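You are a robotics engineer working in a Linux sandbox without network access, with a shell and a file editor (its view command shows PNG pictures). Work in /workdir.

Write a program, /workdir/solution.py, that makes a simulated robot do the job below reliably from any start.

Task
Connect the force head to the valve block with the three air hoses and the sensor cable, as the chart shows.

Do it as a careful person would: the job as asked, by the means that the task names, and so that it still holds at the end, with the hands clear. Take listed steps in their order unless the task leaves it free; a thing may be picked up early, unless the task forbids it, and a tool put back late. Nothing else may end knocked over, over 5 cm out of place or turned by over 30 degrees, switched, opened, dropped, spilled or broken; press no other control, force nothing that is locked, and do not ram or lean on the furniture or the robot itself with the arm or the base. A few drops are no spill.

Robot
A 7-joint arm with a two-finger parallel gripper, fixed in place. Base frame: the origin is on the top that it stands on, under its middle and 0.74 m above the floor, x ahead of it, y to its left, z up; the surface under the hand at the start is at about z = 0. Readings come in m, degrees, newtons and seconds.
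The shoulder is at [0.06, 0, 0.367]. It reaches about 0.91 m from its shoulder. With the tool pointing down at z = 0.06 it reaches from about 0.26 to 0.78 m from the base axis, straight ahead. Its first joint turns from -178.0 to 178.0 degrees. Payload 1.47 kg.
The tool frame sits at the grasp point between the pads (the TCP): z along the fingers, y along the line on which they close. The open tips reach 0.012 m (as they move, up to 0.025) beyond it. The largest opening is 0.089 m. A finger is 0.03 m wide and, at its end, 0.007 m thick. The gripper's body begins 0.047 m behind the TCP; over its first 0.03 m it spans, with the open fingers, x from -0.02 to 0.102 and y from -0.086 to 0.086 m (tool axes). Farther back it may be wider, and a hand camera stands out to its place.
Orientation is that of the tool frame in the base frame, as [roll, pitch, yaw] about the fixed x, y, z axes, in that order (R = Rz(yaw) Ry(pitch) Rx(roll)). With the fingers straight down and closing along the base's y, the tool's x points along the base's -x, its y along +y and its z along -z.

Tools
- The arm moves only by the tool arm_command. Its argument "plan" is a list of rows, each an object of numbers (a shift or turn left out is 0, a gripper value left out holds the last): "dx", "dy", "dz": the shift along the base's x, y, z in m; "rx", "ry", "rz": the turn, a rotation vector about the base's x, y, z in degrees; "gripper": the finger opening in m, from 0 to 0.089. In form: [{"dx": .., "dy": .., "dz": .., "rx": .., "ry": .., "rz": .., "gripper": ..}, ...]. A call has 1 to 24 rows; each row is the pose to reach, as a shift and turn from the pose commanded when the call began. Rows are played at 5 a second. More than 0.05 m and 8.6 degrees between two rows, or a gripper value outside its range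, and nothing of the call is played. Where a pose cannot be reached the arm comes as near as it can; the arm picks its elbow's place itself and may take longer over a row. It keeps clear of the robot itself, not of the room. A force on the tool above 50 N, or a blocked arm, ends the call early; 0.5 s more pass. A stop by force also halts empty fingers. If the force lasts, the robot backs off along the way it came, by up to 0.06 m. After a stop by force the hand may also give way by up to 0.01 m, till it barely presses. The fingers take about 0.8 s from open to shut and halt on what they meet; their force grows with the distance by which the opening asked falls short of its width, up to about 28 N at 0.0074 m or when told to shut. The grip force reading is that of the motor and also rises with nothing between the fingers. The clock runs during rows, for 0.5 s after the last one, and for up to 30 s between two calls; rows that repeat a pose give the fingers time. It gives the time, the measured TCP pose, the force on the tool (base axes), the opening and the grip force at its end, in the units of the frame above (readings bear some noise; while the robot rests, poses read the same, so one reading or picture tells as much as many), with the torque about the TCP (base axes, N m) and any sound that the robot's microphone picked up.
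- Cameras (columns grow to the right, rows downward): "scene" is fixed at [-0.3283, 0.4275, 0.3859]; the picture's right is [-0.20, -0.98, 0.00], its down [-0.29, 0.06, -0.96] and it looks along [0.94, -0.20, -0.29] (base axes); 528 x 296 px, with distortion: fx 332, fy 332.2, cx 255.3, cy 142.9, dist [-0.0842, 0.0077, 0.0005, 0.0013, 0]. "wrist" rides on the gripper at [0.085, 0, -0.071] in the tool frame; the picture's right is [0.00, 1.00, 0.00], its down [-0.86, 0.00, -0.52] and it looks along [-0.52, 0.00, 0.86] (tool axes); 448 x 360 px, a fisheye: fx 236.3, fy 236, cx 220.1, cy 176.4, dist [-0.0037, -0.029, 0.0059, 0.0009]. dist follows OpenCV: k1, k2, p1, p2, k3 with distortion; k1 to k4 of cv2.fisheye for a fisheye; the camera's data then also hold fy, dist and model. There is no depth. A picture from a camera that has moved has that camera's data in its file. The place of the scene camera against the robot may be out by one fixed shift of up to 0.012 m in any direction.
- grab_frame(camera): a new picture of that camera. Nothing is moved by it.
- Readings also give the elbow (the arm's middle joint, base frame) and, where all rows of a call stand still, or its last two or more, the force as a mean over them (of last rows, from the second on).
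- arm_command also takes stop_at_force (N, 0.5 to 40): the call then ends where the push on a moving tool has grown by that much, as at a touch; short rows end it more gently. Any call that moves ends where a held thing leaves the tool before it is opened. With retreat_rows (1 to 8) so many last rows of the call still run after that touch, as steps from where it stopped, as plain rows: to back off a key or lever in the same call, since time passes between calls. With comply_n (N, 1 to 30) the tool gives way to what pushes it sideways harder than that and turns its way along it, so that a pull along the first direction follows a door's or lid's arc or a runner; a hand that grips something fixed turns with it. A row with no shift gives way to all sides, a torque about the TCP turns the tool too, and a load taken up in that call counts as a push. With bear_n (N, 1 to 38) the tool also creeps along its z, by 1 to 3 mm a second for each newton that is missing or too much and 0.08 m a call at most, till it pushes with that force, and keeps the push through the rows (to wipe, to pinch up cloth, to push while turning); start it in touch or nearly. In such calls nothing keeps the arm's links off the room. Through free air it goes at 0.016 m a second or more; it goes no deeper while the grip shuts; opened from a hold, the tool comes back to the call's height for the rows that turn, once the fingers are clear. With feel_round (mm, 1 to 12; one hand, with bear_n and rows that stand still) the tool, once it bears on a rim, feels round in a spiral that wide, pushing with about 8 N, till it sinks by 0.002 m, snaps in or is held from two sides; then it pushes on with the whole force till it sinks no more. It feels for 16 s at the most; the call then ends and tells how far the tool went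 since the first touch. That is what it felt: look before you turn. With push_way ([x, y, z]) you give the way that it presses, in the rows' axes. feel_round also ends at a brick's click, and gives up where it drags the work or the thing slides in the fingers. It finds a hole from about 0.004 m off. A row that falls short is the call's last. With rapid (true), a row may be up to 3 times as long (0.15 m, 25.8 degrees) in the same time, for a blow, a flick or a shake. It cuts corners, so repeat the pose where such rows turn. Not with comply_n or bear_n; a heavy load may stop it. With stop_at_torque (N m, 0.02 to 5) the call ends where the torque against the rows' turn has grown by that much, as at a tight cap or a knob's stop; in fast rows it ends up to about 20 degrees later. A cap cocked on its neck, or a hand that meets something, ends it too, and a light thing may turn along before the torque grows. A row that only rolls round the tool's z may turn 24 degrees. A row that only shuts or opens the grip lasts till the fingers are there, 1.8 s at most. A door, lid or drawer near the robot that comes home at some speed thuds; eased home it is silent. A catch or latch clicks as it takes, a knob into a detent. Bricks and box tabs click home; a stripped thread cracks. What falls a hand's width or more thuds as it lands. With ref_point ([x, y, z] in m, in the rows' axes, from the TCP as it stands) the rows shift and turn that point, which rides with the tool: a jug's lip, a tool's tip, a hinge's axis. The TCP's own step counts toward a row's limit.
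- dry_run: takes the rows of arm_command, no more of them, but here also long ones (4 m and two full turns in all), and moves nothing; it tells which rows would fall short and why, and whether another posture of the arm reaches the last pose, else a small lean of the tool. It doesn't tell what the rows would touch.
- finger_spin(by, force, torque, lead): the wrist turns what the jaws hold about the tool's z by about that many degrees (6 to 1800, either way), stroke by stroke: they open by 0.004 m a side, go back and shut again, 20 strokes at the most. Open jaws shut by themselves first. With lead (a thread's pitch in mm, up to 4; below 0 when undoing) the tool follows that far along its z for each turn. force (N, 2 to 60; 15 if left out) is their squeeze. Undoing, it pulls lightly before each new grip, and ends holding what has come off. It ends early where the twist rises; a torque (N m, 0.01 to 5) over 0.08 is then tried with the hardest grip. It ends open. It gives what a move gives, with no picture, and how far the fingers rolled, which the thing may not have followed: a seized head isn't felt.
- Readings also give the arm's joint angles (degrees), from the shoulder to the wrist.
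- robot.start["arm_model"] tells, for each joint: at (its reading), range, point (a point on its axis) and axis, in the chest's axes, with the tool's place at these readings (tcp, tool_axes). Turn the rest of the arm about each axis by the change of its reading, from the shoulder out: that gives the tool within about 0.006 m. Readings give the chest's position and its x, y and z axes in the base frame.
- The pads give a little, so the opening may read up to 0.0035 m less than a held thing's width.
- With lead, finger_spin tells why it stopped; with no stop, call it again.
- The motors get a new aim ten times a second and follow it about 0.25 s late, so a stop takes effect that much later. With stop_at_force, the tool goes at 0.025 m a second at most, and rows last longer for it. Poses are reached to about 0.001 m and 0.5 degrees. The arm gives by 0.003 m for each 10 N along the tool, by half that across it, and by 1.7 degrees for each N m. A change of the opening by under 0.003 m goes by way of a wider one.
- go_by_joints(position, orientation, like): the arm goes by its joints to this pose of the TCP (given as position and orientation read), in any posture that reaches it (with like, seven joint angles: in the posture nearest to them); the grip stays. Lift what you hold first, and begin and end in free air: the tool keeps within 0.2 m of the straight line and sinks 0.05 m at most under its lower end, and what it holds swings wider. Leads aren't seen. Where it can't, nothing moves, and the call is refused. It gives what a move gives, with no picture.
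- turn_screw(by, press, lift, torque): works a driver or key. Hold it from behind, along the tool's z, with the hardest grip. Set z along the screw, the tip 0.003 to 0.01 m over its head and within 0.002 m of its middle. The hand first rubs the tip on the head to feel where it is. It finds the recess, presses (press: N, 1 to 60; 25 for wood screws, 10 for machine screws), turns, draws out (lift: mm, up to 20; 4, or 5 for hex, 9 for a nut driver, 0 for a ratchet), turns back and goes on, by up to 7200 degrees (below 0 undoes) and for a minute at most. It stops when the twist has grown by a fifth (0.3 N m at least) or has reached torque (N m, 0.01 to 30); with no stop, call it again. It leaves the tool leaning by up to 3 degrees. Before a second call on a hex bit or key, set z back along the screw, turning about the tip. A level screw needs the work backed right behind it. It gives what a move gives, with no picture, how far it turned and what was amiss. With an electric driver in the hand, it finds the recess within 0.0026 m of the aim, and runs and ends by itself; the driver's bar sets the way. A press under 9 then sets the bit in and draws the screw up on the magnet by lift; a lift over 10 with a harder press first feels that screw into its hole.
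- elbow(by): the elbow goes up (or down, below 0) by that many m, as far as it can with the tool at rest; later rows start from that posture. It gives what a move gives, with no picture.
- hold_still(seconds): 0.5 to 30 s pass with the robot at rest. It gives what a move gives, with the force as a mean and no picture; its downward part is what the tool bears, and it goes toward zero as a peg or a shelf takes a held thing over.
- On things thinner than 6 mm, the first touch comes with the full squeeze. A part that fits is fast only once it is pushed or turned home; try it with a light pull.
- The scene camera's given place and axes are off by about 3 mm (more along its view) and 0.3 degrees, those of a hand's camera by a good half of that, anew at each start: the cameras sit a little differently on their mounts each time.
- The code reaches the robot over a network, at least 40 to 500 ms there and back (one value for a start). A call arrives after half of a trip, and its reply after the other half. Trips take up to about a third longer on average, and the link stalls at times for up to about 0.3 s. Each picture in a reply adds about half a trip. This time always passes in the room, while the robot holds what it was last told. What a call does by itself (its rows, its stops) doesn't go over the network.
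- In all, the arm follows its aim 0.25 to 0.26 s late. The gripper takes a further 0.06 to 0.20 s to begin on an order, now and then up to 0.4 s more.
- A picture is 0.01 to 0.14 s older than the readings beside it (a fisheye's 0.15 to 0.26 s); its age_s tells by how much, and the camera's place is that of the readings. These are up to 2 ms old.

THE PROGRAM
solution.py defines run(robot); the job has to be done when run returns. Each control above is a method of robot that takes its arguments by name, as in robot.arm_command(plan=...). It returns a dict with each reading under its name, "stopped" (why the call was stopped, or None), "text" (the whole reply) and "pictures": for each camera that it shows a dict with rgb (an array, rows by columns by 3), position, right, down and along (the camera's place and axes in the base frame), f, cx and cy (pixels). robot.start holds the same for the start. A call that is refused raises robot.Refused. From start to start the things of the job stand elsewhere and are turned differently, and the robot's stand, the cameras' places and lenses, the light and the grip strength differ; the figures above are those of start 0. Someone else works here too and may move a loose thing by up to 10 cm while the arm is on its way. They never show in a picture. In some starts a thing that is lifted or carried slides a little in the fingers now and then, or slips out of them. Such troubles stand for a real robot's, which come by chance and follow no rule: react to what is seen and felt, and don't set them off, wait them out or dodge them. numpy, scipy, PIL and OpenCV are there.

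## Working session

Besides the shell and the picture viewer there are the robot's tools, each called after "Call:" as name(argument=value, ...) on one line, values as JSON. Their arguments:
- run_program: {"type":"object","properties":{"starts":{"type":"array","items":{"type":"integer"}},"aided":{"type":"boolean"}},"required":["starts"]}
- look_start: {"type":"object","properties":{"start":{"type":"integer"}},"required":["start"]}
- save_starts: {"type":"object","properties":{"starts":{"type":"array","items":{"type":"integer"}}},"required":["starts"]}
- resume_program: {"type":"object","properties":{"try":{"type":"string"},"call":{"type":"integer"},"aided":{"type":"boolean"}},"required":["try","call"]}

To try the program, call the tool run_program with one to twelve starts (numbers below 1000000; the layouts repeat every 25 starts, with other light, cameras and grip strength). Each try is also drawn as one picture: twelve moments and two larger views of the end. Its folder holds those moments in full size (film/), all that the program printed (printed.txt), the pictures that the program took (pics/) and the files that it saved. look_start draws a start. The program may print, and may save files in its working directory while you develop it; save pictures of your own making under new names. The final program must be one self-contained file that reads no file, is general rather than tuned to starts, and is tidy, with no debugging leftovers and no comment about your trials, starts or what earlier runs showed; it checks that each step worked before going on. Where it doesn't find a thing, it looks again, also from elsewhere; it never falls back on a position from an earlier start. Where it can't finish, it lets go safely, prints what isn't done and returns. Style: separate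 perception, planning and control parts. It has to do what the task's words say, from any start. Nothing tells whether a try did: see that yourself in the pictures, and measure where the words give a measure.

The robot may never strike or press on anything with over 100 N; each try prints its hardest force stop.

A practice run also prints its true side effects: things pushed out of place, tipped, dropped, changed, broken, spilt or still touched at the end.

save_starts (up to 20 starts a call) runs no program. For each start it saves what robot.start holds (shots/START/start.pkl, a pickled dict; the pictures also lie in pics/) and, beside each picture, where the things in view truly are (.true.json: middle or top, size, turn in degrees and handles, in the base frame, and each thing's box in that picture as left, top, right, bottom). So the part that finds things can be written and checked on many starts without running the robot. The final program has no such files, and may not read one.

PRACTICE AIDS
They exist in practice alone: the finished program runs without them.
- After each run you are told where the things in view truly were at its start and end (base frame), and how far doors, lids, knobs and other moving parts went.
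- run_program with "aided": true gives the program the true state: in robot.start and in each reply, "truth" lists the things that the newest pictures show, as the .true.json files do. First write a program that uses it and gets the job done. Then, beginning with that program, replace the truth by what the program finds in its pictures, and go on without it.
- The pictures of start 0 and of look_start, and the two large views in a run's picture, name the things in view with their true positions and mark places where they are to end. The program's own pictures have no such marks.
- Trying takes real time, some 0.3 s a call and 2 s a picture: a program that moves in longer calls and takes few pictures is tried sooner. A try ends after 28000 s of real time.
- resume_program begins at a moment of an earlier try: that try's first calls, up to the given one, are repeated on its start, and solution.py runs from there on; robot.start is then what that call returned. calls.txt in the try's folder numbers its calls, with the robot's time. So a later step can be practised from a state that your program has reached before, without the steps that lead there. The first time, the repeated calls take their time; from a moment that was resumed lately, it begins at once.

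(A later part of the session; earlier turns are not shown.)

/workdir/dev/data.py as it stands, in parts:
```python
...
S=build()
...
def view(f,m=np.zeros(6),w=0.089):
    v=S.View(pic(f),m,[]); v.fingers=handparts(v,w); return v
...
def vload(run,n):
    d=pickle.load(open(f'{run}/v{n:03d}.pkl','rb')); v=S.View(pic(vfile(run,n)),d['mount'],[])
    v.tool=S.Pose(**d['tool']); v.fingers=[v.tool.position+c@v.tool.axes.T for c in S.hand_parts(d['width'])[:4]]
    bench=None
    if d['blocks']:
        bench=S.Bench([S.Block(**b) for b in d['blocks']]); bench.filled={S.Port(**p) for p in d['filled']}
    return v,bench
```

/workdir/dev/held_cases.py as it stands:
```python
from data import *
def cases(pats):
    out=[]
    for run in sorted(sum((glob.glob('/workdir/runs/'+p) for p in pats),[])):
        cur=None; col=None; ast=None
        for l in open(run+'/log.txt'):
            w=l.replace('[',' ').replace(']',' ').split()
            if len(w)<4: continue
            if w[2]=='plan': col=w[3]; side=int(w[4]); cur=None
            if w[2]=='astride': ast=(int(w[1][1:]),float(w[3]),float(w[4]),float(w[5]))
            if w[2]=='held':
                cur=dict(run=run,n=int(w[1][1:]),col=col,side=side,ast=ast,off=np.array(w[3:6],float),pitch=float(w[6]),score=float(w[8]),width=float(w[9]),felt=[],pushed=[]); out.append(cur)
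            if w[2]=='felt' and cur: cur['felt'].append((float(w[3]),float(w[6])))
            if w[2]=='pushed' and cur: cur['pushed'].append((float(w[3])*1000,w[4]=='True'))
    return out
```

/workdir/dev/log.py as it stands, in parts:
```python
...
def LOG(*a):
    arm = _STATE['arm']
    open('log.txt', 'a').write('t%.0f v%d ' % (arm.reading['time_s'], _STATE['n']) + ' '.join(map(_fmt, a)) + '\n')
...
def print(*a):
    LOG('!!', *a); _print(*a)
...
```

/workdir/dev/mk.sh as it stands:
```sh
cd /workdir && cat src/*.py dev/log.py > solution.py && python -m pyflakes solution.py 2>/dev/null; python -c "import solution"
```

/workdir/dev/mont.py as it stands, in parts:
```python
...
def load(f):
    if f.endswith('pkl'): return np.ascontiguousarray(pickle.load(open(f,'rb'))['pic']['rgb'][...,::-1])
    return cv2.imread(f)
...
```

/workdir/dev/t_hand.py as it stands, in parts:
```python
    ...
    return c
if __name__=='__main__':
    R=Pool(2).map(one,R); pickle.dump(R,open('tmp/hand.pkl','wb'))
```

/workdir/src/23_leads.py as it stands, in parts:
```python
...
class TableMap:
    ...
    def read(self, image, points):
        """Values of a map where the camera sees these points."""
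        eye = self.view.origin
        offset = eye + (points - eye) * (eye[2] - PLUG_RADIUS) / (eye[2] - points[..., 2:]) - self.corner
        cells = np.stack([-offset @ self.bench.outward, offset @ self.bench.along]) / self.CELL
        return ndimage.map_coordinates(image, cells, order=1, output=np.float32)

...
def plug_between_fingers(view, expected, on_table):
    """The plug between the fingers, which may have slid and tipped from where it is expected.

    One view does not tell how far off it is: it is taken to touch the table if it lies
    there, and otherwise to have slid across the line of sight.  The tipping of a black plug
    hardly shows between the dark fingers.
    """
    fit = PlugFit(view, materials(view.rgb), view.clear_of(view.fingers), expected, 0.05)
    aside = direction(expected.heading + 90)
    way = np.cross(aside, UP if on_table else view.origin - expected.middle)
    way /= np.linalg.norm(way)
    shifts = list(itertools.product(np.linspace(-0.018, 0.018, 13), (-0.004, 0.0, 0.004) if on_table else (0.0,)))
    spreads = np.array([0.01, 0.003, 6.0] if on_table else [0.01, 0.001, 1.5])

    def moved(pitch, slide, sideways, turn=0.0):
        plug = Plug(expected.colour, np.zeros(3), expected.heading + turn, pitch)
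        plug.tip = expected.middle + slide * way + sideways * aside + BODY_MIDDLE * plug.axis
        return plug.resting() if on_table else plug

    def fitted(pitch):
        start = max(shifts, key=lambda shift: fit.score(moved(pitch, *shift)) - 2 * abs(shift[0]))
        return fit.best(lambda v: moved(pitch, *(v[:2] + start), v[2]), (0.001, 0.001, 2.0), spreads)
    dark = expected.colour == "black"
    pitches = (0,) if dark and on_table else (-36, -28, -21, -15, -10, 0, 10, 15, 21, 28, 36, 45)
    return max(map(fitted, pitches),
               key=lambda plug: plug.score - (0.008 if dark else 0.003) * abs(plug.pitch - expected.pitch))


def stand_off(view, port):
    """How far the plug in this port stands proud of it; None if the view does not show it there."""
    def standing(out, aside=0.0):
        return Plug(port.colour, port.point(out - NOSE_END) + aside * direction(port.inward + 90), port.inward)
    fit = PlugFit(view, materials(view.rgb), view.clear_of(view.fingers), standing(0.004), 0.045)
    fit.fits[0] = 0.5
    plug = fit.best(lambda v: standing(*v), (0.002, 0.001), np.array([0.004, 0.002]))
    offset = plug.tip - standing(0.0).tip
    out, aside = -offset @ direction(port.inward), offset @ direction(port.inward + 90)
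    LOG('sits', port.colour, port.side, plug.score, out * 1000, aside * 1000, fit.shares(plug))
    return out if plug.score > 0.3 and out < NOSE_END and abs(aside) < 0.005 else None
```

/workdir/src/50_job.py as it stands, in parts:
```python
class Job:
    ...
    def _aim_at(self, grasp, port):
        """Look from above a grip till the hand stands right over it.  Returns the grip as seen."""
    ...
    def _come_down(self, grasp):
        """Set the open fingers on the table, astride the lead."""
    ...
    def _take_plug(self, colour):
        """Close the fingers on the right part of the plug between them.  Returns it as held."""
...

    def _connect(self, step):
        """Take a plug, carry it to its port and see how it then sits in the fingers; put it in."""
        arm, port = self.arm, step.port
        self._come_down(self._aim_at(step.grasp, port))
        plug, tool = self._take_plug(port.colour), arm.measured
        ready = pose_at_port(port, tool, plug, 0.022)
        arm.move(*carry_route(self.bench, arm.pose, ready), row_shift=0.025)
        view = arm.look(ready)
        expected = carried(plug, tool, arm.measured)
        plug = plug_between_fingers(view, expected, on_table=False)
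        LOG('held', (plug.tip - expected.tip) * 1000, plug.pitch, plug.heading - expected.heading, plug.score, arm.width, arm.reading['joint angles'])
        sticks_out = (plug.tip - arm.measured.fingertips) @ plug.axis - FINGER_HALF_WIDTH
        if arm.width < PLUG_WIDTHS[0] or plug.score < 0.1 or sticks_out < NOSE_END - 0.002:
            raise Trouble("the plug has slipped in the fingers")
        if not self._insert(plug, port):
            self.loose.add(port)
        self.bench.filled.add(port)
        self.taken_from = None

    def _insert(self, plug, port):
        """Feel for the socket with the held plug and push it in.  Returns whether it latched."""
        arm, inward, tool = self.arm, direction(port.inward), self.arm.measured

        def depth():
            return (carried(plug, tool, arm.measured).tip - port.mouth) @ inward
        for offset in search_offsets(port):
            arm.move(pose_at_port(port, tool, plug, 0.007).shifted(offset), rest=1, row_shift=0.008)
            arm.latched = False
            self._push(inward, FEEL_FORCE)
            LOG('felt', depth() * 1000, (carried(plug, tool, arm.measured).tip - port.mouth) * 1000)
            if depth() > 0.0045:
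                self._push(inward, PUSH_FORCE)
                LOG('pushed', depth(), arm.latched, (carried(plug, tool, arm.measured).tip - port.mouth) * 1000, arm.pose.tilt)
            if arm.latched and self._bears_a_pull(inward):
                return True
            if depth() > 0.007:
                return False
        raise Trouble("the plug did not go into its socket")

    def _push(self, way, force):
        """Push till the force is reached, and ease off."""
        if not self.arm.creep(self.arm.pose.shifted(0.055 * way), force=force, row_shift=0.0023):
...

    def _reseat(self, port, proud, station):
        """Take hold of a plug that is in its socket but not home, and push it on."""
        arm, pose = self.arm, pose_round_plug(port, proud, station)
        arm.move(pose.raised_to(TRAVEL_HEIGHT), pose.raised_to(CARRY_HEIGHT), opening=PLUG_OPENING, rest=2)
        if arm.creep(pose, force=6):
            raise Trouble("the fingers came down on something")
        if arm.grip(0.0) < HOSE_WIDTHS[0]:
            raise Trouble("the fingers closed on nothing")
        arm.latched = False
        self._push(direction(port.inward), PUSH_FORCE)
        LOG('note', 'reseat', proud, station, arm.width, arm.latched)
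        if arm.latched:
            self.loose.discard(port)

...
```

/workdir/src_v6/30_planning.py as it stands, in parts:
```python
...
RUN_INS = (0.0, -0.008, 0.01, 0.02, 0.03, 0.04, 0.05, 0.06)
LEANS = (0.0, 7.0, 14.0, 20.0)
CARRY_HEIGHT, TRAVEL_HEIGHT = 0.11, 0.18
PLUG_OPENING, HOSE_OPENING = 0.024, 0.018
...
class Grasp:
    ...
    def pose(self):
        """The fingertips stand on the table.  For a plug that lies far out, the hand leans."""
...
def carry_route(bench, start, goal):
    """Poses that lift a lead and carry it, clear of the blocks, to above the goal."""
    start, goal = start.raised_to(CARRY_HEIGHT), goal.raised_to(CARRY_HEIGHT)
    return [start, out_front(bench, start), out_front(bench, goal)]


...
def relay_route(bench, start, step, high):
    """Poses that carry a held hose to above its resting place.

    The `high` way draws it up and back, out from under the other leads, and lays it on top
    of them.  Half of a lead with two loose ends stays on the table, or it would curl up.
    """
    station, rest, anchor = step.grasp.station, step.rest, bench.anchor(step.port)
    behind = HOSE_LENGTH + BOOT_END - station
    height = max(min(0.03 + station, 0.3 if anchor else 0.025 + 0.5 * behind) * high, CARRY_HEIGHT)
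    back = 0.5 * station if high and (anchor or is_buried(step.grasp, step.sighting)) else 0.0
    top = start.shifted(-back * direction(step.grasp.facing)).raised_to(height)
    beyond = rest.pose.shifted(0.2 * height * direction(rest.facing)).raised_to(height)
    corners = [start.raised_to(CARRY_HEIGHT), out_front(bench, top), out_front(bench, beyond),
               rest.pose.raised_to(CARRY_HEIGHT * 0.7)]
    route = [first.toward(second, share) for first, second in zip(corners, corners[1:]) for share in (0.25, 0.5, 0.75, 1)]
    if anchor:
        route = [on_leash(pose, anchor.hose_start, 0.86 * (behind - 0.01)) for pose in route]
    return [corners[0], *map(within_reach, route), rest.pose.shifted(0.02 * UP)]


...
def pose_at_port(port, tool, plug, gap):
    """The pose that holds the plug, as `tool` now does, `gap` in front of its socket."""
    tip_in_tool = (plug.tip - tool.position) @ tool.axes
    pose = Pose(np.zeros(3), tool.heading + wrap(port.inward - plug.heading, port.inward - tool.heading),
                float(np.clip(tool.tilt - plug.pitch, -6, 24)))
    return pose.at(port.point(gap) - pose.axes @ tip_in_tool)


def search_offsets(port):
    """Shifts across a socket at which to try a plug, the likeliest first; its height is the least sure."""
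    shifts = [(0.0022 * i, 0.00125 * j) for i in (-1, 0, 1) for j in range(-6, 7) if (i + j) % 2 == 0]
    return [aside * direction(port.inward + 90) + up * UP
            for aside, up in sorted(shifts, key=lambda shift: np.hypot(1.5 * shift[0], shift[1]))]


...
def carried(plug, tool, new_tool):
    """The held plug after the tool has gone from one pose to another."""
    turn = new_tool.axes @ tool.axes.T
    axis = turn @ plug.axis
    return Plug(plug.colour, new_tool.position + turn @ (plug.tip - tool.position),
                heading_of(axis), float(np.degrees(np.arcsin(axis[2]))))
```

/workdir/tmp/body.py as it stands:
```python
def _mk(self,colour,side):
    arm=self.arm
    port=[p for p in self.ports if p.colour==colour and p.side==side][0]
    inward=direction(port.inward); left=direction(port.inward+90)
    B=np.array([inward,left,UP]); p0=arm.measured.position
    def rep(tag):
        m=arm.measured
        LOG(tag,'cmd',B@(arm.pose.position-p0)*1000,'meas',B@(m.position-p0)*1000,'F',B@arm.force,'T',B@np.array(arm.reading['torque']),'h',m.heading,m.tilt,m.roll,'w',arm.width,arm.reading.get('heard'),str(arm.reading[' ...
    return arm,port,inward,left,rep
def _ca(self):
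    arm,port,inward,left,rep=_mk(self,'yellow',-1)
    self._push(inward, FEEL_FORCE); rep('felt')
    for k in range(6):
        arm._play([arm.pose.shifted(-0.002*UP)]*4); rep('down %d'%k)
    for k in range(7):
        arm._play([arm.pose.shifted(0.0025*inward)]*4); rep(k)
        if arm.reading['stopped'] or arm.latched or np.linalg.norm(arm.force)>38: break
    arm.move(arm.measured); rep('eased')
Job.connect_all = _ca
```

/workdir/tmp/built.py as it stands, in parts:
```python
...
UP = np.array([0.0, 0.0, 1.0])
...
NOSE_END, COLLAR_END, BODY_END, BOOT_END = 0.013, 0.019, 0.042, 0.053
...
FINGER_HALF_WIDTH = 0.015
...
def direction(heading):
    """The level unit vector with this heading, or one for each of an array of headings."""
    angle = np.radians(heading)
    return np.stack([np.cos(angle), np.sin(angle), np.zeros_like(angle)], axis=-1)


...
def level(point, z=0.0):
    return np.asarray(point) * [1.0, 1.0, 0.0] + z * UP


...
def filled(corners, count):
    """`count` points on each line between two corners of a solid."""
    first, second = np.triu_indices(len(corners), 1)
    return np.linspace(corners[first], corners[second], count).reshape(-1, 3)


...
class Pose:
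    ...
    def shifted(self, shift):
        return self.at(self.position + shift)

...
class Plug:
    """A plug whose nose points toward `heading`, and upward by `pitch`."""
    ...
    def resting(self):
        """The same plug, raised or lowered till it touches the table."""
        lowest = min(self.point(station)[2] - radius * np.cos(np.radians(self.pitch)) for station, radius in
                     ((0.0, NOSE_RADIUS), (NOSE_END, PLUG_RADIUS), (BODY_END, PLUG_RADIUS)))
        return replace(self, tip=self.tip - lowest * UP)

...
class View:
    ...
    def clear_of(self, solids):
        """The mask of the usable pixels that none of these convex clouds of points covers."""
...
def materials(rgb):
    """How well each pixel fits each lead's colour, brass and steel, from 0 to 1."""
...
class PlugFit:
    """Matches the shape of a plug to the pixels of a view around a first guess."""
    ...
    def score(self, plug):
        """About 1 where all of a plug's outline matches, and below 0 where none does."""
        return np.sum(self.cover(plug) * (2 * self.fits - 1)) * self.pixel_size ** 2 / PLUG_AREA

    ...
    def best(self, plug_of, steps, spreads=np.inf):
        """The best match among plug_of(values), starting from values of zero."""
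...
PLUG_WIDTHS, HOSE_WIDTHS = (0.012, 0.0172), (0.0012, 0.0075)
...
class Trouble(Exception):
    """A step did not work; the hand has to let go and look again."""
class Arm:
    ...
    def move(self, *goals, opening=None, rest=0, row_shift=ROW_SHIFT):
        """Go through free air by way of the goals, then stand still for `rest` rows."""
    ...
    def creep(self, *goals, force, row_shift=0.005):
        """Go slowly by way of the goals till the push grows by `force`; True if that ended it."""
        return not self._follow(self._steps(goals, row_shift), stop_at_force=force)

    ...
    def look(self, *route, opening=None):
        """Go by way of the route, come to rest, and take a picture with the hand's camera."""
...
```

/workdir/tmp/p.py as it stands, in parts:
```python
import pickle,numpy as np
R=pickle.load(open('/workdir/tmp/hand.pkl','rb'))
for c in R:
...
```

```bash
cd /workdir && cat > dev/t_pscore.py <<'E'
from held_cases import *
from dataclasses import replace
from multiprocessing import Pool
import itertools
R=pickle.load(open('tmp/hand.pkl','rb'))
P=(-28,-21,-15,-10,-5,0,10,21,36)
def table(view,expected):
    fit=S.PlugFit(view,S.materials(view.rgb),view.clear_of(view.fingers),expected,0.05)
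    aside=S.direction(expected.heading+90); way=S.direction(expected.heading)
    shifts=list(itertools.product(np.linspace(-0.018,0.018,13),(-0.004,0.0,0.004)))
    def moved(pitch,slide,sideways,turn=0.0):
        plug=S.Plug(expected.colour,np.zeros(3),expected.heading+turn,pitch)
        plug.tip=expected.middle+slide*way+sideways*aside+S.BODY_MIDDLE*plug.axis
        return plug.resting()
    def fitted(pitch):
        start=max(shifts,key=lambda s:fit.score(moved(pitch,*s))-2*abs(s[0]))
        return fit.best(lambda v:moved(pitch,*(v[:2]+start),v[2]),(0.001,0.001,2.0),np.array([0.01,0.003,6.0]))
    return [fitted(p).score for p in P]
def one(c):
    va,_=vload(c['run'],c['ast'][0]); ta=va.tool; ahead=S.direction(ta.heading)
    e0=S.Plug(c['col'],S.level(ta.fingertips,S.PLUG_RADIUS)+S.GRIP_STATION*ahead,ta.heading)
    t=np.array(table(va,e0)); t=t-t[P.index(0)]
    return '%s %d %s %s %s'%(c['run'][-12:].replace('start',''),c['n'],c['col'][:3],c['pushed'][-1][1],' '.join('%5.0f'%(x*1000) for x in t))
if __name__=='__main__':
    print(P)
    for l in Pool(2).map(one,[c for c in R if c['apitch'] or (not c['pushed'][-1][1] and c['col']!='black')]): print(l)
E
python dev/t_pscore.py
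```

```text
(-28, -21, -15, -10, -5, 0, 10, 21, 36)
020_302 47 blu True  -104   -24    13    61    60     0  -181  -322  -477
020_303 38 red False  -337  -429   -38    11    50     0  -200  -365  -428
020_317 22 red True  -138   -96   -40    31    42     0  -196  -367  -521
022_409 45 blu True  -151   -81   -18    62    60     0  -181  -355  -507
022_411 24 red True  -151  -102   -31    35    41     0  -187  -368  -526
022_413 29 yel False  -115   -48    14    44    31     0   -71  -144  -215
022_418 56 yel False  -366  -384  -136   -79   -38     0     4   -83  -191
022_419 48 blu False  -446   -50   -15    50    59     0  -201  -387  -543
022_422 13 red True  -141   -95   -33    35    42     0  -195  -362  -514
022_422 32 yel False  -222   -60    -5    21    27     0   -86  -179  -278
022_424 21 red True  -163  -109   -37    32    42     0  -189  -360  -508
024_502 47 blu True   -56    15    45    94    71     0  -187  -325  -476
024_503 19 red True  -154  -104   -32    33    42     0  -189  -353  -493
024_503 37 red False  -297  -341   -11    32    51     0  -199  -352  -330
024_506 15 yel False  -212  -138   -86   -30     4     0   -56  -125  -196
024_508 23 yel False    41   102   110    82    41     0   -75  -199  -201
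024_508 47 blu False  -174  -129   -86    -8    24     0  -171  -351  -497
024_513 23 yel False  -156   -86   -21    26    26     0   -70  -144  -217
024_513 55 blu False   -59    -4    58   103    69     0  -185  -332  -471
024_518 20 red True  -162  -107   -40    32    42     0  -194  -355  -503
```

```bash
cd /workdir && grep -v option runs/024_start508/log.txt | grep -E "plan|!!|grip" | cut -c1-150 | sed -n 1,90p
```

```text
t40 v10 plan red -1 G(0.168 0.285 t0 h-145 st0.035 f-145 r0) None
t60 v12 grip [0.17 0.28 0.0270] 0.0145
t83 v14 plan yellow -1 G(0.395 0.237 t0 h-132 st0.253 f-121 r0) G(0.437 0.325 t0 h-162 st0.253 f-151 r0)
t99 v15 grip [0.40 0.24 0.0263] 0.0052
t127 v16 plan yellow -1 G(0.400 0.229 t0 h-127 st0.253 f-127 r0) G(0.447 0.359 t0 h-157 st0.253 f-157 r0)
t143 v17 grip [0.40 0.23 0.0263] 0.0040
t175 v18 plan yellow -1 G(0.348 0.230 t0 h-133 st0.109 f-133 r0) G(0.328 0.211 t0 h-163 st0.109 f-163 r0)
t190 v19 grip [0.35 0.23 0.0261] 0.0044
t217 v20 plan yellow -1 G(0.246 0.209 t0 h-190 st0.035 f-190 r20) None
t241 v22 grip [0.23 0.21 0.0264] 0.0145
t269 v27 plan yellow -1 G(0.348 0.238 t0 h-123 st0.173 f-123 r0) G(0.469 0.381 t0 h-138 st0.173 f-138 r0)
t284 v28 grip [0.35 0.24 0.0265] 0.0043
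t317 v29 plan yellow -1 G(0.290 0.104 t0 h-20 st0.077 f-20 r0) G(0.428 0.328 t0 h-125 st0.077 f-125 r0)
t323 v30 !! Trouble with the yellow lead's plug on the near block: it cannot be taken where it was seen.
t329 v31 plan yellow -1 G(0.272 0.187 t0 h-203 st0.181 f-203 r0) G(0.420 0.312 t0 h-173 st0.181 f-173 r0)
t357 v34 grip [0.27 0.19 0.0254] 0.0000
t357 v34 !! Trouble with the yellow lead's plug on the near block: the fingers did not close on it alone.
t366 v35 plan yellow -1 G(0.295 0.178 t0 h-201 st0.205 f-201 r0) G(0.441 0.324 t0 h-171 st0.205 f-171 r0)
t389 v37 grip [0.29 0.19 0.0258] 0.0001
t389 v37 !! Trouble with the yellow lead's plug on the near block: the fingers did not close on it alone.
t400 v38 plan black -1 G(0.266 0.225 t0 h-135 st0.109 f-135 r0) G(0.297 0.207 t0 h-120 st0.109 f-120 r0)
t418 v39 grip [0.27 0.22 0.0262] 0.0057
t442 v40 plan black -1 G(0.259 0.143 t0 h-121 st0.035 f-121 r0) None
t460 v42 grip [0.26 0.14 0.0260] 0.0149
t481 v44 plan blue -1 G(0.195 0.241 t0 h-147 st0.035 f-147 r0) None
t500 v46 grip [0.20 0.24 0.0271] 0.0149
t564 v52 plan yellow 1 G(0.419 0.293 t0 h-81 st0.077 f99 r0) G(0.393 0.321 t0 h-156 st0.077 f24 r0)
t578 v53 grip [0.42 0.29 0.0263] 0.0042
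t598 v54 plan yellow 1 G(0.434 0.333 t0 h-101 st0.077 f79 r0) G(0.551 0.483 t0 h-161 st0.077 f19 r0)
t614 v55 grip [0.43 0.33 0.0254] 0.0041
t645 v57 plan yellow 1 G(0.597 0.500 t14 h16 st0.035 f16 r0) None
t662 v59 grip [0.59 0.50 0.0289] 0.0150
t683 v61 plan red 1 G(0.468 0.523 t0 h-130 st0.077 f50 r0) G(0.553 0.451 t0 h-159 st0.077 f21 r0)
t699 v62 grip [0.47 0.52 0.0259] 0.0054
t723 v63 plan red 1 G(0.569 0.467 t0 h18 st0.035 f18 r0) None
t740 v65 grip [0.57 0.47 0.0259] 0.0153
t762 v67 plan black 1 G(0.497 0.453 t0 h37 st0.035 f37 r0) None
t779 v69 grip [0.50 0.45 0.0261] 0.0149
t801 v71 plan blue 1 G(0.495 0.500 t0 h44 st0.035 f44 r0) None
t817 v73 grip [0.50 0.50 0.0261] 0.0144
t862 v78 plan yellow -1 G(0.336 0.305 t0 h-112 st0.197 f-101 r0) G(0.232 0.208 t0 h-137 st0.197 f-126 r0)
t881 v80 grip [0.33 0.30 0.0264] 0.0053
t892 v80 !! Trouble with the yellow lead's plug on the near block: the hose caught on something.
t909 v81 plan yellow -1 G(0.295 0.253 t0 h-75 st0.157 f-86 r0) G(0.178 0.253 t0 h-127 st0.157 f-138 r0)
t927 v83 grip [0.29 0.26 0.0255] 0.0062
t933 v83 !! Trouble with the yellow lead's plug on the near block: the hose caught on something.
t946 v84 plan yellow -1 G(0.329 0.327 t0 h-129 st0.253 f-129 r0) G(0.273 0.217 t0 h-135 st0.253 f-135 r0)
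t961 v85 grip [0.33 0.33 0.0262] 0.0052
t976 v85 !! Trouble with the yellow lead's plug on the near block: the hose caught on something.
t992 v86 plan yellow -1 G(0.309 0.275 t0 h-97 st0.189 f-86 r0) G(0.225 0.206 t0 h-137 st0.189 f-126 r0)
t1005 v88 !! Trouble with the yellow lead's plug on the near block: the fingers came down on something.
t1013 v89 plan yellow -1 G(0.309 0.275 t0 h-81 st0.189 f-81 r0) G(0.227 0.153 t0 h-138 st0.189 f-138 r0)
t1026 v91 !! Trouble with the yellow lead's plug on the near block: the fingers came down on something.
t1040 v93 plan yellow -1 G(0.315 0.300 t0 h-110 st0.213 f-99 r0) G(0.241 0.227 t0 h-137 st0.213 f-126 r0)
t1060 v95 grip [0.30 0.29 0.0256] 0.0054
t1071 v95 !! Trouble with the yellow lead's plug on the near block: the hose caught on something.
t1094 v97 plan yellow -1 G(0.302 0.279 t0 h-101 st0.197 f-90 r0) G(0.232 0.208 t0 h-137 st0.197 f-126 r0)
t1108 v99 !! Trouble with the yellow lead's plug on the near block: the fingers came down on something.
t1115 v100 plan yellow -1 G(0.344 0.346 t0 h-146 st0.277 f-135 r0) G(0.290 0.249 t0 h-143 st0.277 f-132 r0)
t1131 v101 grip [0.35 0.34 0.0266] 0.0055
t1146 v101 !! Trouble with the yellow lead's plug on the near block: the hose caught on something.
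t1270 v110 plan yellow -1 G(0.311 0.268 t0 h-87 st0.181 f-76 r0) G(0.219 0.213 t0 h-134 st0.181 f-123 r0)
t1285 v112 !! Trouble with the yellow lead's plug on the near block: the fingers came down on something.
t1292 v113 plan yellow -1 G(0.313 0.292 t0 h-90 st0.205 f-90 r0) G(0.238 0.203 t0 h-129 st0.205 f-129 r0)
t1311 v115 grip [0.31 0.30 0.0258] 0.0052
t1323 v115 !! Trouble with the yellow lead's plug on the near block: the hose caught on something.
t1342 v116 plan yellow -1 G(0.348 0.348 t0 h-146 st0.277 f-135 r0) G(0.290 0.249 t0 h-143 st0.277 f-132 r0)
t1358 v117 grip [0.35 0.35 0.0260] 0.0051
t1372 v117 !! Trouble with the yellow lead's plug on the near block: the hose caught on something.
t1388 v118 plan yellow -1 G(0.311 0.274 t0 h-82 st0.189 f-82 r0) G(0.227 0.153 t0 h-138 st0.189 f-138 r0)
t1407 v121 !! Trouble with the yellow lead's plug on the near block: the fingers came down on something.
t1415 v122 plan yellow -1 G(0.344 0.350 t0 h-142 st0.277 f-131 r0) G(0.290 0.249 t0 h-143 st0.277 f-132 r0)
t1422 v123 !! Trouble with the yellow lead's plug on the near block: it cannot be taken where it was seen.
t1441 v126 plan yellow -1 G(0.327 0.331 t0 h-127 st0.261 f-127 r0) G(0.280 0.219 t0 h-135 st0.261 f-135 r0)
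t1456 v127 grip [0.33 0.33 0.0263] 0.0047
t1471 v127 !! Trouble with the yellow lead's plug on the near block: the hose caught on something.
t1486 v128 plan yellow -1 G(0.310 0.318 t0 h-121 st0.237 f-121 r0) G(0.258 0.237 t0 h-129 st0.237 f-129 r0)
t1492 v129 !! Trouble with the yellow lead's plug on the near block: it cannot be taken where it was seen.
t1503 v131 plan yellow -1 G(0.303 0.312 t0 h-116 st0.229 f-116 r0) G(0.255 0.222 t0 h-129 st0.229 f-129 r0)
t1508 v132 !! Trouble with the yellow lead's plug on the near block: it cannot be taken where it was seen.
t1520 v134 !! Not done: the yellow lead's plug on the near block
```

```bash
cd /workdir && python - <<'E'
p='src/23_leads.py'; s=open(p).read()
old=s[s.index('    dark = expected.colour == "black"'):s.index('def stand_off')]
new='''    pitches = (0,) if on_table and expected.colour == "black" else (-30, -22, -15, 0, 15, 30)
    return max(map(fitted, pitches),
               key=lambda plug: plug.score - (0.003 if on_table else 0.006) * abs(plug.pitch - expected.pitch))


def plug_as_felt(plug, view, shortfall):
    """The plug seen in this view, given that a touch found its tip `shortfall` farther back.

    A small shortfall lies in the block's place; a large one in how far off the plug is.
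    """
    ahead, sight = direction(plug.heading), plug.tip - view.origin
    share = shortfall ** 2 / (shortfall ** 2 + 0.002 ** 2)
    return replace(plug, tip=plug.tip - shortfall * ((1 - share) * ahead + share * sight / (sight @ ahead)))


'''
s=s.replace(old,new); open(p,'w').write(s)

p='src/50_job.py'; s=open(p).read()
old=s[s.index('    def _connect(self, step):'):s.index('        def depth():')]
new='''    def _connect(self, step):
        """Take a plug, carry it to its port, see and feel how it then sits in the fingers; put it in."""
        arm, port = self.arm, step.port
        self._come_down(self._aim_at(step.grasp, port))
        plug, tool = self._take_plug(port.colour), arm.measured
        ready = pose_at_port(port, tool, plug, 0.022)
        arm.move(*carry_route(self.bench, arm.pose, ready), row_shift=0.025)
        view = arm.look(ready)
        expected, tool = carried(plug, tool, arm.measured), arm.measured
        plug = plug_between_fingers(view, expected, on_table=False)
        LOG('held', (plug.tip - expected.tip) * 1000, plug.pitch, plug.heading - expected.heading, plug.score, arm.width, arm.reading['joint angles'])
        if arm.width < PLUG_WIDTHS[0] or plug.score < 0.1:
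            raise Trouble("the plug has slipped in the fingers")
        plug = plug_as_felt(plug, view, self._shortfall(plug, tool, port))
        LOG('out', ((plug.tip - tool.fingertips) @ plug.axis - FINGER_HALF_WIDTH) * 1000)
        if not fit_to_insert(plug, tool):
            raise Trouble("the plug sits badly in the fingers")
        if not self._insert(plug, tool, port):
            self.loose.add(port)
        self.bench.filled.add(port)
        self.taken_from = None

    def _shortfall(self, plug, tool, port):
        """Touch the block above the socket with the held plug.  Returns how much later than expected it touched."""
        arm, inward = self.arm, direction(port.inward)
        start = pose_at_port(port, tool, plug, 0.008).shifted(0.017 * UP)
        arm.move(start, rest=1, row_shift=0.012)
        if not arm.creep(start.shifted(0.0235 * inward), force=4, row_shift=0.001):
            raise Trouble("the plug has slipped in the fingers")
        touch = carried(plug, tool, arm.measured).tip
        LOG('short', (touch - port.mouth) @ inward * 1000, arm.force @ inward, arm.width)
        arm.move(arm.pose.shifted(-0.007 * inward))
        return (touch - port.mouth) @ inward

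    def _insert(self, plug, tool, port):
        """Feel for the socket with the plug, held as by `tool`, and push it in.  Returns whether it latched."""
        arm, inward = self.arm, direction(port.inward)

'''
s=s.replace(old,new); open(p,'w').write(s)

p='src/30_planning.py'; s=open(p).read()
s=s.replace('''def search_offsets(port):''','''def fit_to_insert(plug, tool):
    """Whether a held plug sticks out far enough, and the hand can lean so as to hold it about level."""
    return ((plug.tip - tool.fingertips) @ plug.axis - FINGER_HALF_WIDTH > NOSE_END - 0.003
            and INSERT_LEANS[0] - 12 < tool.tilt - plug.pitch < INSERT_LEANS[1] + 12)


def search_offsets(port):''')
s=s.replace("float(np.clip(tool.tilt - plug.pitch, -6, 24)))","float(np.clip(tool.tilt - plug.pitch, *INSERT_LEANS)))")
s=s.replace("LEANS = (0.0, 7.0, 14.0, 20.0)\n","LEANS, INSERT_LEANS = (0.0, 7.0, 14.0, 20.0), (-6.0, 24.0)\n")
s=s.replace('''    of them.  Half of a lead with two loose ends stays on the table, or it would curl up.
''','''    of them.  Half of a lead with two loose ends stays on the table, and more if it is pushed
    backward, or it would curl up.
''')
s=s.replace('''    height = max(min(0.03 + station, 0.3 if anchor else 0.025 + 0.5 * behind) * high, CARRY_HEIGHT)
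''','''    pushed = max((step.grasp.place - rest.place) @ direction(step.grasp.facing), 0)
    height = max(min(0.03 + station, 0.3 if anchor else 0.025 + 0.5 * (behind - pushed)) * high, CARRY_HEIGHT)
''')
open(p,'w').write(s)
E
python dev/res.py 024_508:20
```

```text
resume at call 88 89 215.8 s grab_frame
```

Call:
resume_program(try="024_start508", call=88)

```text
start 508: the program ran to its end; ended at 642 s after 208 calls; force stops 0; side effects: none; picture: runs/029_start508/film.png
truly, at the start (base frame, m): red air hose middle [0.365, 0.435, 0.004]; red coupling middle [0.571, 0.59, 0.007], turned 123.0 degrees; red coupling middle [0.159, 0.28, 0.007], turned 123.0 degrees; blue air hose middle [0.399, 0.383, 0.004]; blue coupling middle [0.613, 0.527, 0.008], turned 42.0 degrees; blue coupling middle [0.187, 0.236, 0.007], turned 115.0 degrees; yellow sensor cable middle [0.415, 0.263, 0.003]; yellow connector middle [0.552, 0.481, 0.013], turned 106.0 degrees; yellow connector middle [0.28, 0.043, 0.007], turned 146.0 degrees; black air hose middle [0.45, 0.296, 0.005]; black coupling middle [0.635, 0.476, 0.007], turned 124.0 degrees; black coupling middle [0.267, 0.115, 0.007], turned 140.0 degrees
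truly, at the end (base frame, m): red air hose middle [0.38, 0.296, 0.027]; red coupling middle [0.546, 0.287, 0.055], turned -93.0 degrees; red coupling middle [0.384, 0.126, 0.055], turned 83.0 degrees; blue air hose middle [0.41, 0.294, 0.041]; blue coupling middle [0.605, 0.346, 0.055], turned -140.0 degrees; blue coupling middle [0.355, 0.097, 0.055], turned 93.0 degrees; yellow sensor cable middle [0.382, 0.3, 0.026]; yellow connector middle [0.516, 0.258, 0.054], turned 43.0 degrees; yellow connector middle [0.414, 0.156, 0.055], turned 45.0 degrees; black air hose middle [0.38, 0.261, 0.031]; black coupling middle [0.575, 0.317, 0.055], turned -101.0 degrees; black coupling middle [0.325, 0.067, 0.055], turned 80.0 degrees
Done: all four leads are connected as the chart shows.
```

```bash
cd /workdir && grep -v option runs/029_start508/log.txt | grep -E "plan|!!|astride|held|short|out|felt|pushed|sits|note" | cut -c1-150
```

```text
t219 v1 plan yellow -1 G(0.246 0.209 t0 h-191 st0.035 f-191 r10) None
t239 v3 astride -1.82 -15 0.48
t248 v4 held [0.0524 0.14 -0.11] 0 0.52 0.40 0.0153 [12.80 20.20 17.80 144.90 -61.80 23.30 -46.60]
t254 v4 short 2.88 -0.42 0.0149
t255 v4 out 13.54
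t259 v4 felt 0.10 [-0.0453 -0.19 -1.53]
t262 v4 felt 0.12 [0.13 -0.0441 -2.97]
t267 v4 felt 10.03 [7.41 -6.78 1.26]
t270 v4 pushed 0.0139 True [10.18 -9.42 1.08] 15.00
t279 v5 plan black -1 G(0.291 0.240 t0 h-148 st0.035 f-148 r20) None
t296 v7 astride 2.73 0 0.54
t306 v8 held [-0.17 0.0856 -0.22] 0 -0.87 0.70 0.0149 [-4.80 4.50 21.80 171.00 -18.20 5.00 -99.50]
t311 v8 short -0.69 -0.92 0.0149
t312 v8 out 20.47
t316 v8 felt 9.97 [7.18 -6.92 -0.24]
t318 v8 pushed 0.0153 True [11.17 -10.53 -2.83] -1.00
t326 v9 plan blue -1 G(0.196 0.241 t0 h-147 st0.035 f-147 r0) None
t344 v11 astride 0.96 0 0.50
t352 v12 held [-0.43 -0.16 -0.29] 0 -0.71 0.60 0.0148 [16.10 7.80 7.60 164.40 -9.90 8.00 -101.10]
t357 v12 short 0.46 -0.64 0.0148
t358 v12 out 20.31
t362 v12 felt 11.18 [7.97 -7.84 -0.31]
t365 v12 pushed 0.0145 True [10.50 -10.02 -0.90] -0.60
t375 v13 plan red 1 G(0.465 0.524 t0 h-130 st0.077 f50 r0) G(0.448 0.509 t0 h-147 st0.077 f33 r0)
t410 v15 plan red 1 G(0.484 0.531 t0 h32 st0.035 f32 r0) None
t426 v17 astride 1.51 0 0.51
t433 v18 held [0.25 -0.65 0.45] 0 -0.11 0.47 0.0148 [36.20 38.70 -1.00 107.50 0.80 33.90 -100.60]
t439 v18 short 0.0716 -1.70 0.0148
t440 v18 out 22.06
t444 v18 felt 9.72 [7.00 -6.74 0.44]
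t448 v18 pushed 0.0144 True [10.70 -9.66 -0.51] -1.60
t456 v19 plan yellow 1 G(0.553 0.469 t0 h-131 st0.077 f49 r0) G(0.549 0.481 t0 h-171 st0.077 f9 r0)
t493 v21 plan yellow 1 G(0.587 0.491 t7 h11 st0.035 f11 r0) None
t507 v23 astride 1.58 0 0.52
t515 v24 held [0.0981 -0.61 0.66] 0 -0.19 0.43 0.0147 [39.90 33.00 -3.50 118.40 -10.90 28.40 -88.50]
t520 v24 short 0.96 -1.77 0.0147
t521 v24 out 21.13
t525 v24 felt 9.90 [7.17 -6.83 0.77]
t529 v24 pushed 0.0147 True [10.59 -10.21 -0.11] 6.50
t536 v25 plan black 1 G(0.502 0.419 t0 h21 st0.035 f21 r-8) None
t552 v27 astride -0.55 0 0.86
t559 v28 held [0.65 -0.83 1.09] 0 -0.10 0.73 0.0150 [32.90 45.30 3.10 95.50 -2.60 39.40 -97.70]
t564 v28 short -1.49 -1.20 0.0150
t565 v28 out 21.91
t570 v28 felt 9.31 [6.96 -6.21 0.37]
t573 v28 pushed 0.0142 True [10.89 -9.17 -1.04] -2.40
t581 v29 plan blue 1 G(0.484 0.495 t0 h36 st0.035 f36 r0) None
t595 v31 astride -0.60 0 0.61
t603 v32 held [0.83 -0.49 0.89] 0 1.06 0.55 0.0147 [31.80 52.50 6.00 82.00 -6.40 46.00 -95.20]
t609 v32 short 0.29 -0.64 0.0147
t610 v32 out 20.05
t614 v32 felt 3.27 [3.14 -1.49 0.88]
t618 v32 felt 0.13 [1.40 1.21 -4.01]
t622 v32 felt 9.96 [7.82 -6.26 0.99]
t626 v32 pushed 0.0144 True [11.00 -9.33 0.49] -1.60
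t635 v33 sits yellow -1 0.51 -0.27 0.73 [0.42 0.92 0.56]
t635 v33 sits black -1 0.66 -0.0918 1.24 [0.75 0.88 0.76]
t635 v33 sits blue -1 0.58 -0.63 1.40 [0.70 0.86 0.63]
t635 v33 sits red -1 0.53 -0.0664 0.16 [0.75 0.82 0.57]
t639 v34 sits red 1 0.52 -0.53 0.70 [0.75 0.81 0.59]
t639 v34 sits black 1 0.78 0.55 0.0830 [0.73 0.95 0.85]
t639 v34 sits yellow 1 0.47 0.36 0.55 [0.41 0.91 0.53]
t639 v34 sits blue 1 0.61 -0.97 0.17 [0.69 0.89 0.64]
t642 v34 !! Done: all four leads are connected as the chart shows.
```

```bash
cd /workdir && python - <<'E'
p='src/50_job.py'; s=open(p).read()
s=s.replace('''            if depth() > 0.007:
                return False
        raise Trouble("the plug did not go into its socket")
''','''            if depth() > 0.007:
                if self._is_in_socket(port):
                    return False
                break
        raise Trouble("the plug did not go into its socket")
''')
s=s.replace('''    def _reseat(self, port, proud, station):''','''    def _is_in_socket(self, port):
        """Whether the socket keeps the held plug from going sideways, as its rim would not."""
        arm = self.arm
        held = arm.creep(arm.pose.shifted(0.006 * direction(port.inward + 90)), force=5, row_shift=0.0008)
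        LOG('note', 'in socket', held, arm.force)
        return held

    def _reseat(self, port, proud, station):''')
open(p,'w').write(s)
E
grep -n -E "plan|held|felt|pushed|!!" runs/024_start506/log.txt | grep -v option | cut -c1-120 | sed -n 1,45p; python dev/res.py 024_506:13
```

```text
5:t47 v10 plan yellow -1 G(0.485 0.147 t0 h-12 st0.301 f-192 r0) G(0.519 0.206 t0 h-12 st0.301 f-192 r0)
14:t88 v12 plan yellow -1 G(0.257 0.182 t0 h-167 st0.035 f-167 r0) None
19:t116 v15 held [0.42 8.92 -9.22] 0 -1.72 0.38 0.0148 [6.80 18.40 15.60 146.60 -18.40 16.60 -50.40]
20:t120 v15 felt -3.93 [0.21 3.93 0.35]
21:t124 v15 felt -3.96 [-0.14 3.96 -1.79]
22:t128 v15 felt -3.87 [0.21 3.87 3.11]
23:t131 v15 felt -3.87 [-2.18 3.87 -1.00]
24:t135 v15 felt -3.78 [-2.54 3.78 1.80]
25:t138 v15 felt -3.62 [1.76 3.62 -1.14]
26:t142 v15 felt -2.87 [1.93 2.87 0.30]
27:t145 v15 felt -2.28 [-1.69 2.28 -3.90]
28:t149 v15 felt 2.59 [-1.74 -2.59 3.47]
29:t154 v15 felt 11.92 [3.45 -11.92 -3.09]
30:t156 v15 pushed 0.0121 False [3.50 -12.05 -2.95] 0.60
38:t174 v19 plan yellow -1 G(0.434 0.164 t0 h-149 st0.101 f-149 r0) G(0.288 0.223 t0 h-164 st0.101 f-164 r0)
47:t220 v21 plan yellow -1 G(0.222 0.208 t0 h-171 st0.035 f-171 r0) None
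52:t248 v24 held [0.11 0.14 -0.13] 0 0.78 0.56 0.0149 [15.20 17.70 8.60 147.00 -9.60 15.70 -57.30]
53:t254 v24 felt 11.48 [0.87 -11.48 -0.0474]
54:t257 v24 pushed 0.0163 True [0.84 -16.34 -0.29] -1.20
58:t268 v25 plan red -1 G(0.192 0.383 t0 h-185 st0.035 f-185 r0) None
63:t297 v28 held [0.0456 0.73 -0.88] 0 -0.46 0.53 0.0148 [18.70 12.90 7.60 154.80 -7.90 12.80 -56.40]
64:t302 v28 felt 12.48 [0.14 -12.48 -0.82]
65:t305 v28 pushed 0.0169 True [0.21 -16.91 -0.92] -0.50
68:t316 v29 plan black -1 G(0.459 0.227 t0 h-171 st0.173 f-171 r0) G(0.451 0.224 t0 h-186 st0.173 f-186 r0)
75:t365 v31 plan black -1 G(0.314 0.238 t0 h-191 st0.035 f-191 r0) None
80:t394 v34 held [0.0959 -2.30 2.35] 0 -1.69 0.62 0.0150 [37.10 5.60 0.20 168.50 2.70 5.90 -55.60]
81:t399 v34 felt 1.58 [1.04 -1.58 2.33]
82:t403 v34 felt 0.84 [-0.55 -0.84 -1.40]
83:t407 v34 felt 5.13 [0.93 -5.13 5.45]
84:t410 v34 pushed 0.0091 False [0.77 -9.09 4.58] 0.10
89:t438 v37 plan blue -1 G(0.216 0.269 t0 h-176 st0.035 f-176 r0) None
94:t464 v40 held [0.52 0.41 -0.35] 0 -0.57 0.67 0.0147 [29.40 9.70 2.20 161.60 -0.90 8.70 -57.20]
95:t469 v40 felt 2.62 [-0.0874 -2.62 0.48]
96:t474 v40 felt 10.66 [0.0856 -10.66 -3.38]
97:t476 v40 pushed 0.0173 True [0.14 -17.26 -2.16] -0.30
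102:t484 v41 plan yellow 1 G(0.762 0.200 t14 h-33 st0.035 f-33 r0) None
107:t511 v44 held [-0.50 -0.49 0.72] 0 0.0126 0.39 0.0147 [26.80 35.80 -3.90 111.90 -16.90 39.40 -52.90]
108:t517 v44 felt 11.27 [0.10 -11.27 0.42]
109:t520 v44 pushed 0.0161 True [0.45 -16.14 0.30] 12.20
113:t529 v45 plan red 1 G(0.722 0.346 t14 h-3 st0.035 f-3 r0) None
118:t557 v48 held [0.0624 -0.28 0.48] 0 -0.48 0.41 0.0151 [25.20 40.80 -4.00 102.40 -15.00 43.10 -56.60]
119:t563 v48 felt 12.52 [0.35 -12.52 0.25]
120:t567 v48 pushed 0.0184 True [0.79 -18.36 0.45] 11.90
123:t576 v49 plan black 1 G(0.678 0.264 t0 h-9 st0.035 f-9 r-8) None
128:t603 v52 held [0.0199 -0.71 0.77] 0 1.14 0.72 0.0147 [15.50 44.50 0.60 97.10 -0.60 38.20 -73.80]
resume at call 38 39 96.6 s grab_frame
```

```bash
cd /workdir && python dev/res.py 024_506:12
```

```text
resume at call 36 37 88.0 s grab_frame
```

Call:
resume_program(try="024_start506", call=36)

```text
start 506: the program ran to its end; ended at 816 s after 303 calls; force stops 0; side effects: none; picture: runs/030_start506/film.png
truly, at the start (base frame, m): red air hose middle [0.441, 0.364, 0.004]; red coupling middle [0.698, 0.345, 0.007], turned 82.0 degrees; red coupling middle [0.184, 0.384, 0.007], turned 81.0 degrees; blue air hose middle [0.465, 0.287, 0.004]; blue coupling middle [0.722, 0.304, 0.007], turned 90.0 degrees; blue coupling middle [0.207, 0.268, 0.007], turned 89.0 degrees; yellow sensor cable middle [0.469, 0.145, 0.003]; yellow connector middle [0.726, 0.129, 0.007], turned 85.0 degrees; yellow connector middle [0.211, 0.162, 0.007], turned 85.0 degrees; black air hose middle [0.566, 0.241, 0.004]; black coupling middle [0.821, 0.281, 0.007], turned 95.0 degrees; black coupling middle [0.311, 0.202, 0.007], turned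 94.0 degrees
truly, at the end (base frame, m): red air hose middle [0.459, 0.234, 0.062]; red coupling middle [0.589, 0.117, 0.055], turned 93.0 degrees; red coupling middle [0.362, 0.118, 0.055], turned 2.0 degrees; blue air hose middle [0.495, 0.218, 0.042]; blue coupling middle [0.673, 0.117, 0.055], turned 172.0 degrees; blue coupling middle [0.319, 0.117, 0.055], turned 111.0 degrees; yellow sensor cable middle [0.473, 0.245, 0.029]; yellow connector middle [0.547, 0.117, 0.055], turned 170.0 degrees; yellow connector middle [0.403, 0.117, 0.055], turned -179.0 degrees; black air hose middle [0.461, 0.213, 0.041]; black coupling middle [0.631, 0.117, 0.055], turned 49.0 degrees; black coupling middle [0.277, 0.118, 0.055], turned -129.0 degrees
Trouble with the yellow lead's plug on the near block: a move was stopped: stopped in row 10: the held thing left the tool; the commanded pose is now the measured one.
Done: all four leads are connected as the chart shows.
```

```bash
cd /workdir && grep -v option runs/030_start506/log.txt | grep -E "plan|!!|astride|held|short|out|felt|pushed|sits|note" | cut -c1-130 | grep -v sits
```

```text
t90 v1 plan yellow -1 G(0.257 0.182 t0 h-167 st0.035 f-167 r0) None
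t108 v3 astride 1.54 0 0.57
t114 v3 !! Trouble with the yellow lead's plug on the near block: a move was stopped: stopped in row 10: the held thing left the t
t123 v4 plan yellow -1 G(0.368 0.181 t0 h-179 st0.165 f-179 r0) G(0.350 0.236 t0 h-164 st0.165 f-164 r0)
t169 v6 plan yellow -1 G(0.227 0.199 t0 h-160 st0.035 f-160 r0) None
t187 v8 astride 2.10 0 0.57
t197 v9 held [-0.65 0.48 -0.48] 0 -0.39 0.56 0.0147 [24.20 17.50 1.10 147.70 -1.70 14.80 -63.20]
t203 v9 short 1.82 -0.70 0.0147
t204 v9 out 16.90
t210 v9 felt 10.00 [0.35 -10.00 0.24]
t212 v9 pushed 0.0145 True [0.36 -14.48 0.35] -0.60
t223 v10 plan red -1 G(0.192 0.383 t0 h-185 st0.035 f-185 r0) None
t240 v12 astride 2.40 0 0.51
t251 v13 held [-0.16 0.98 -1.04] 0 -0.14 0.51 0.0147 [19.40 13.90 7.30 154.40 -9.10 11.90 -55.20]
t257 v13 short 1.56 -0.90 0.0147
t258 v13 out 17.95
t263 v13 felt 10.10 [0.12 -10.10 -0.40]
t266 v13 pushed 0.0152 True [0.41 -15.17 -0.77] -1.00
t275 v14 plan black -1 G(0.466 0.228 t0 h-172 st0.181 f-172 r0) G(0.489 0.236 t0 h-187 st0.181 f-187 r0)
t328 v17 plan blue -1 G(0.216 0.269 t0 h-176 st0.035 f-176 r0) None
t344 v19 astride 1.69 0 0.61
t354 v20 held [-0.64 0.77 -0.73] 0 -0.31 0.61 0.0148 [33.50 9.90 -0.60 161.30 1.40 8.80 -58.40]
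t360 v20 short 1.62 -1.10 0.0148
t361 v20 out 19.51
t366 v20 felt 11.37 [0.15 -11.37 -0.0737]
t369 v20 pushed 0.0151 True [0.31 -15.10 -0.38] -0.70
t383 v22 plan black -1 G(0.385 0.237 t0 h-122 st0.035 f-122 r20) None
t401 v24 astride 1.62 0 0.83
t409 v25 held [-0.14 -0.98 0.89] 0 0.38 0.74 0.0149 [44.00 5.80 -5.70 167.90 3.10 6.50 -54.90]
t414 v25 short -1.35 -1.70 0.0149
t415 v25 out 24.09
t420 v25 felt 9.99 [0.59 -9.99 0.82]
t423 v25 pushed 0.0145 True [0.69 -14.50 1.32] -0.1000
t446 v28 plan yellow 1 G(0.780 0.252 t20 h-11 st0.035 f-11 r0) None
t463 v30 astride 2.25 0 0.39
t473 v31 held [0.10 -0.31 0.47] 0 0.40 0.45 0.0147 [44.20 40.40 -20.20 107.90 -7.90 43.20 -56.40]
t480 v31 short 1.28 -0.40 0.0147
t481 v31 out 19.85
t486 v31 felt 9.91 [0.13 -9.91 -0.15]
t491 v31 pushed 0.0194 True [0.90 -19.38 0.46] 18.90
t513 v34 plan black 1 G(0.702 0.280 t14 h6 st0.035 f6 r50) None
t533 v36 astride -1.41 0 0.74
t542 v37 held [0.34 -0.86 1.43] 0 1.09 0.66 0.0148 [36.60 49.30 -20.00 91.30 3.10 46.70 -70.00]
t549 v37 short 1.85 0.40 0.0148
t550 v37 out 19.13
t555 v37 felt 8.78 [0.94 -8.78 -1.54]
t560 v37 pushed 0.0154 True [1.11 -15.37 -0.35] 11.40
t581 v40 plan blue 1 G(0.677 0.312 t0 h-13 st0.035 f-13 r0) None
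t597 v42 astride 2.47 0 0.69
t608 v43 held [0.70 -0.48 0.52] 0 0.66 0.63 0.0152 [23.40 52.10 -11.20 83.70 12.50 45.30 -82.40]
t614 v43 short 1.70 -0.80 0.0152
t615 v43 out 18.83
t621 v43 felt 9.94 [0.28 -9.94 1.08]
t625 v43 pushed 0.0146 True [0.56 -14.56 0.53] -2.10
t692 v56 plan red 1 G(0.202 0.388 t0 h-92 st0.187 f88 r0) G(0.600 0.278 t0 h-198 st0.187 f-18 r0)
t757 v59 plan red 1 G(0.705 0.253 t0 h-13 st0.035 f-13 r-8) None
t772 v61 astride 1.25 0 0.56
t782 v62 held [-0.36 0.0280 -0.0320] 0 0.14 0.54 0.0147 [15.10 38.50 2.10 108.40 -2.20 33.30 -72.00]
t788 v62 short 0.38 -0.90 0.0147
t789 v62 out 20.86
t794 v62 felt 10.14 [-0.0717 -10.14 -0.11]
t798 v62 pushed 0.0147 True [0.23 -14.65 0.0442] -1.60
t815 v64 !! Done: all four leads are connected as the chart shows.
```

```bash
cd /workdir && sh dev/mk.sh && rm -rf src_v7 && cp -r src src_v7
```

```text
(no output)
```

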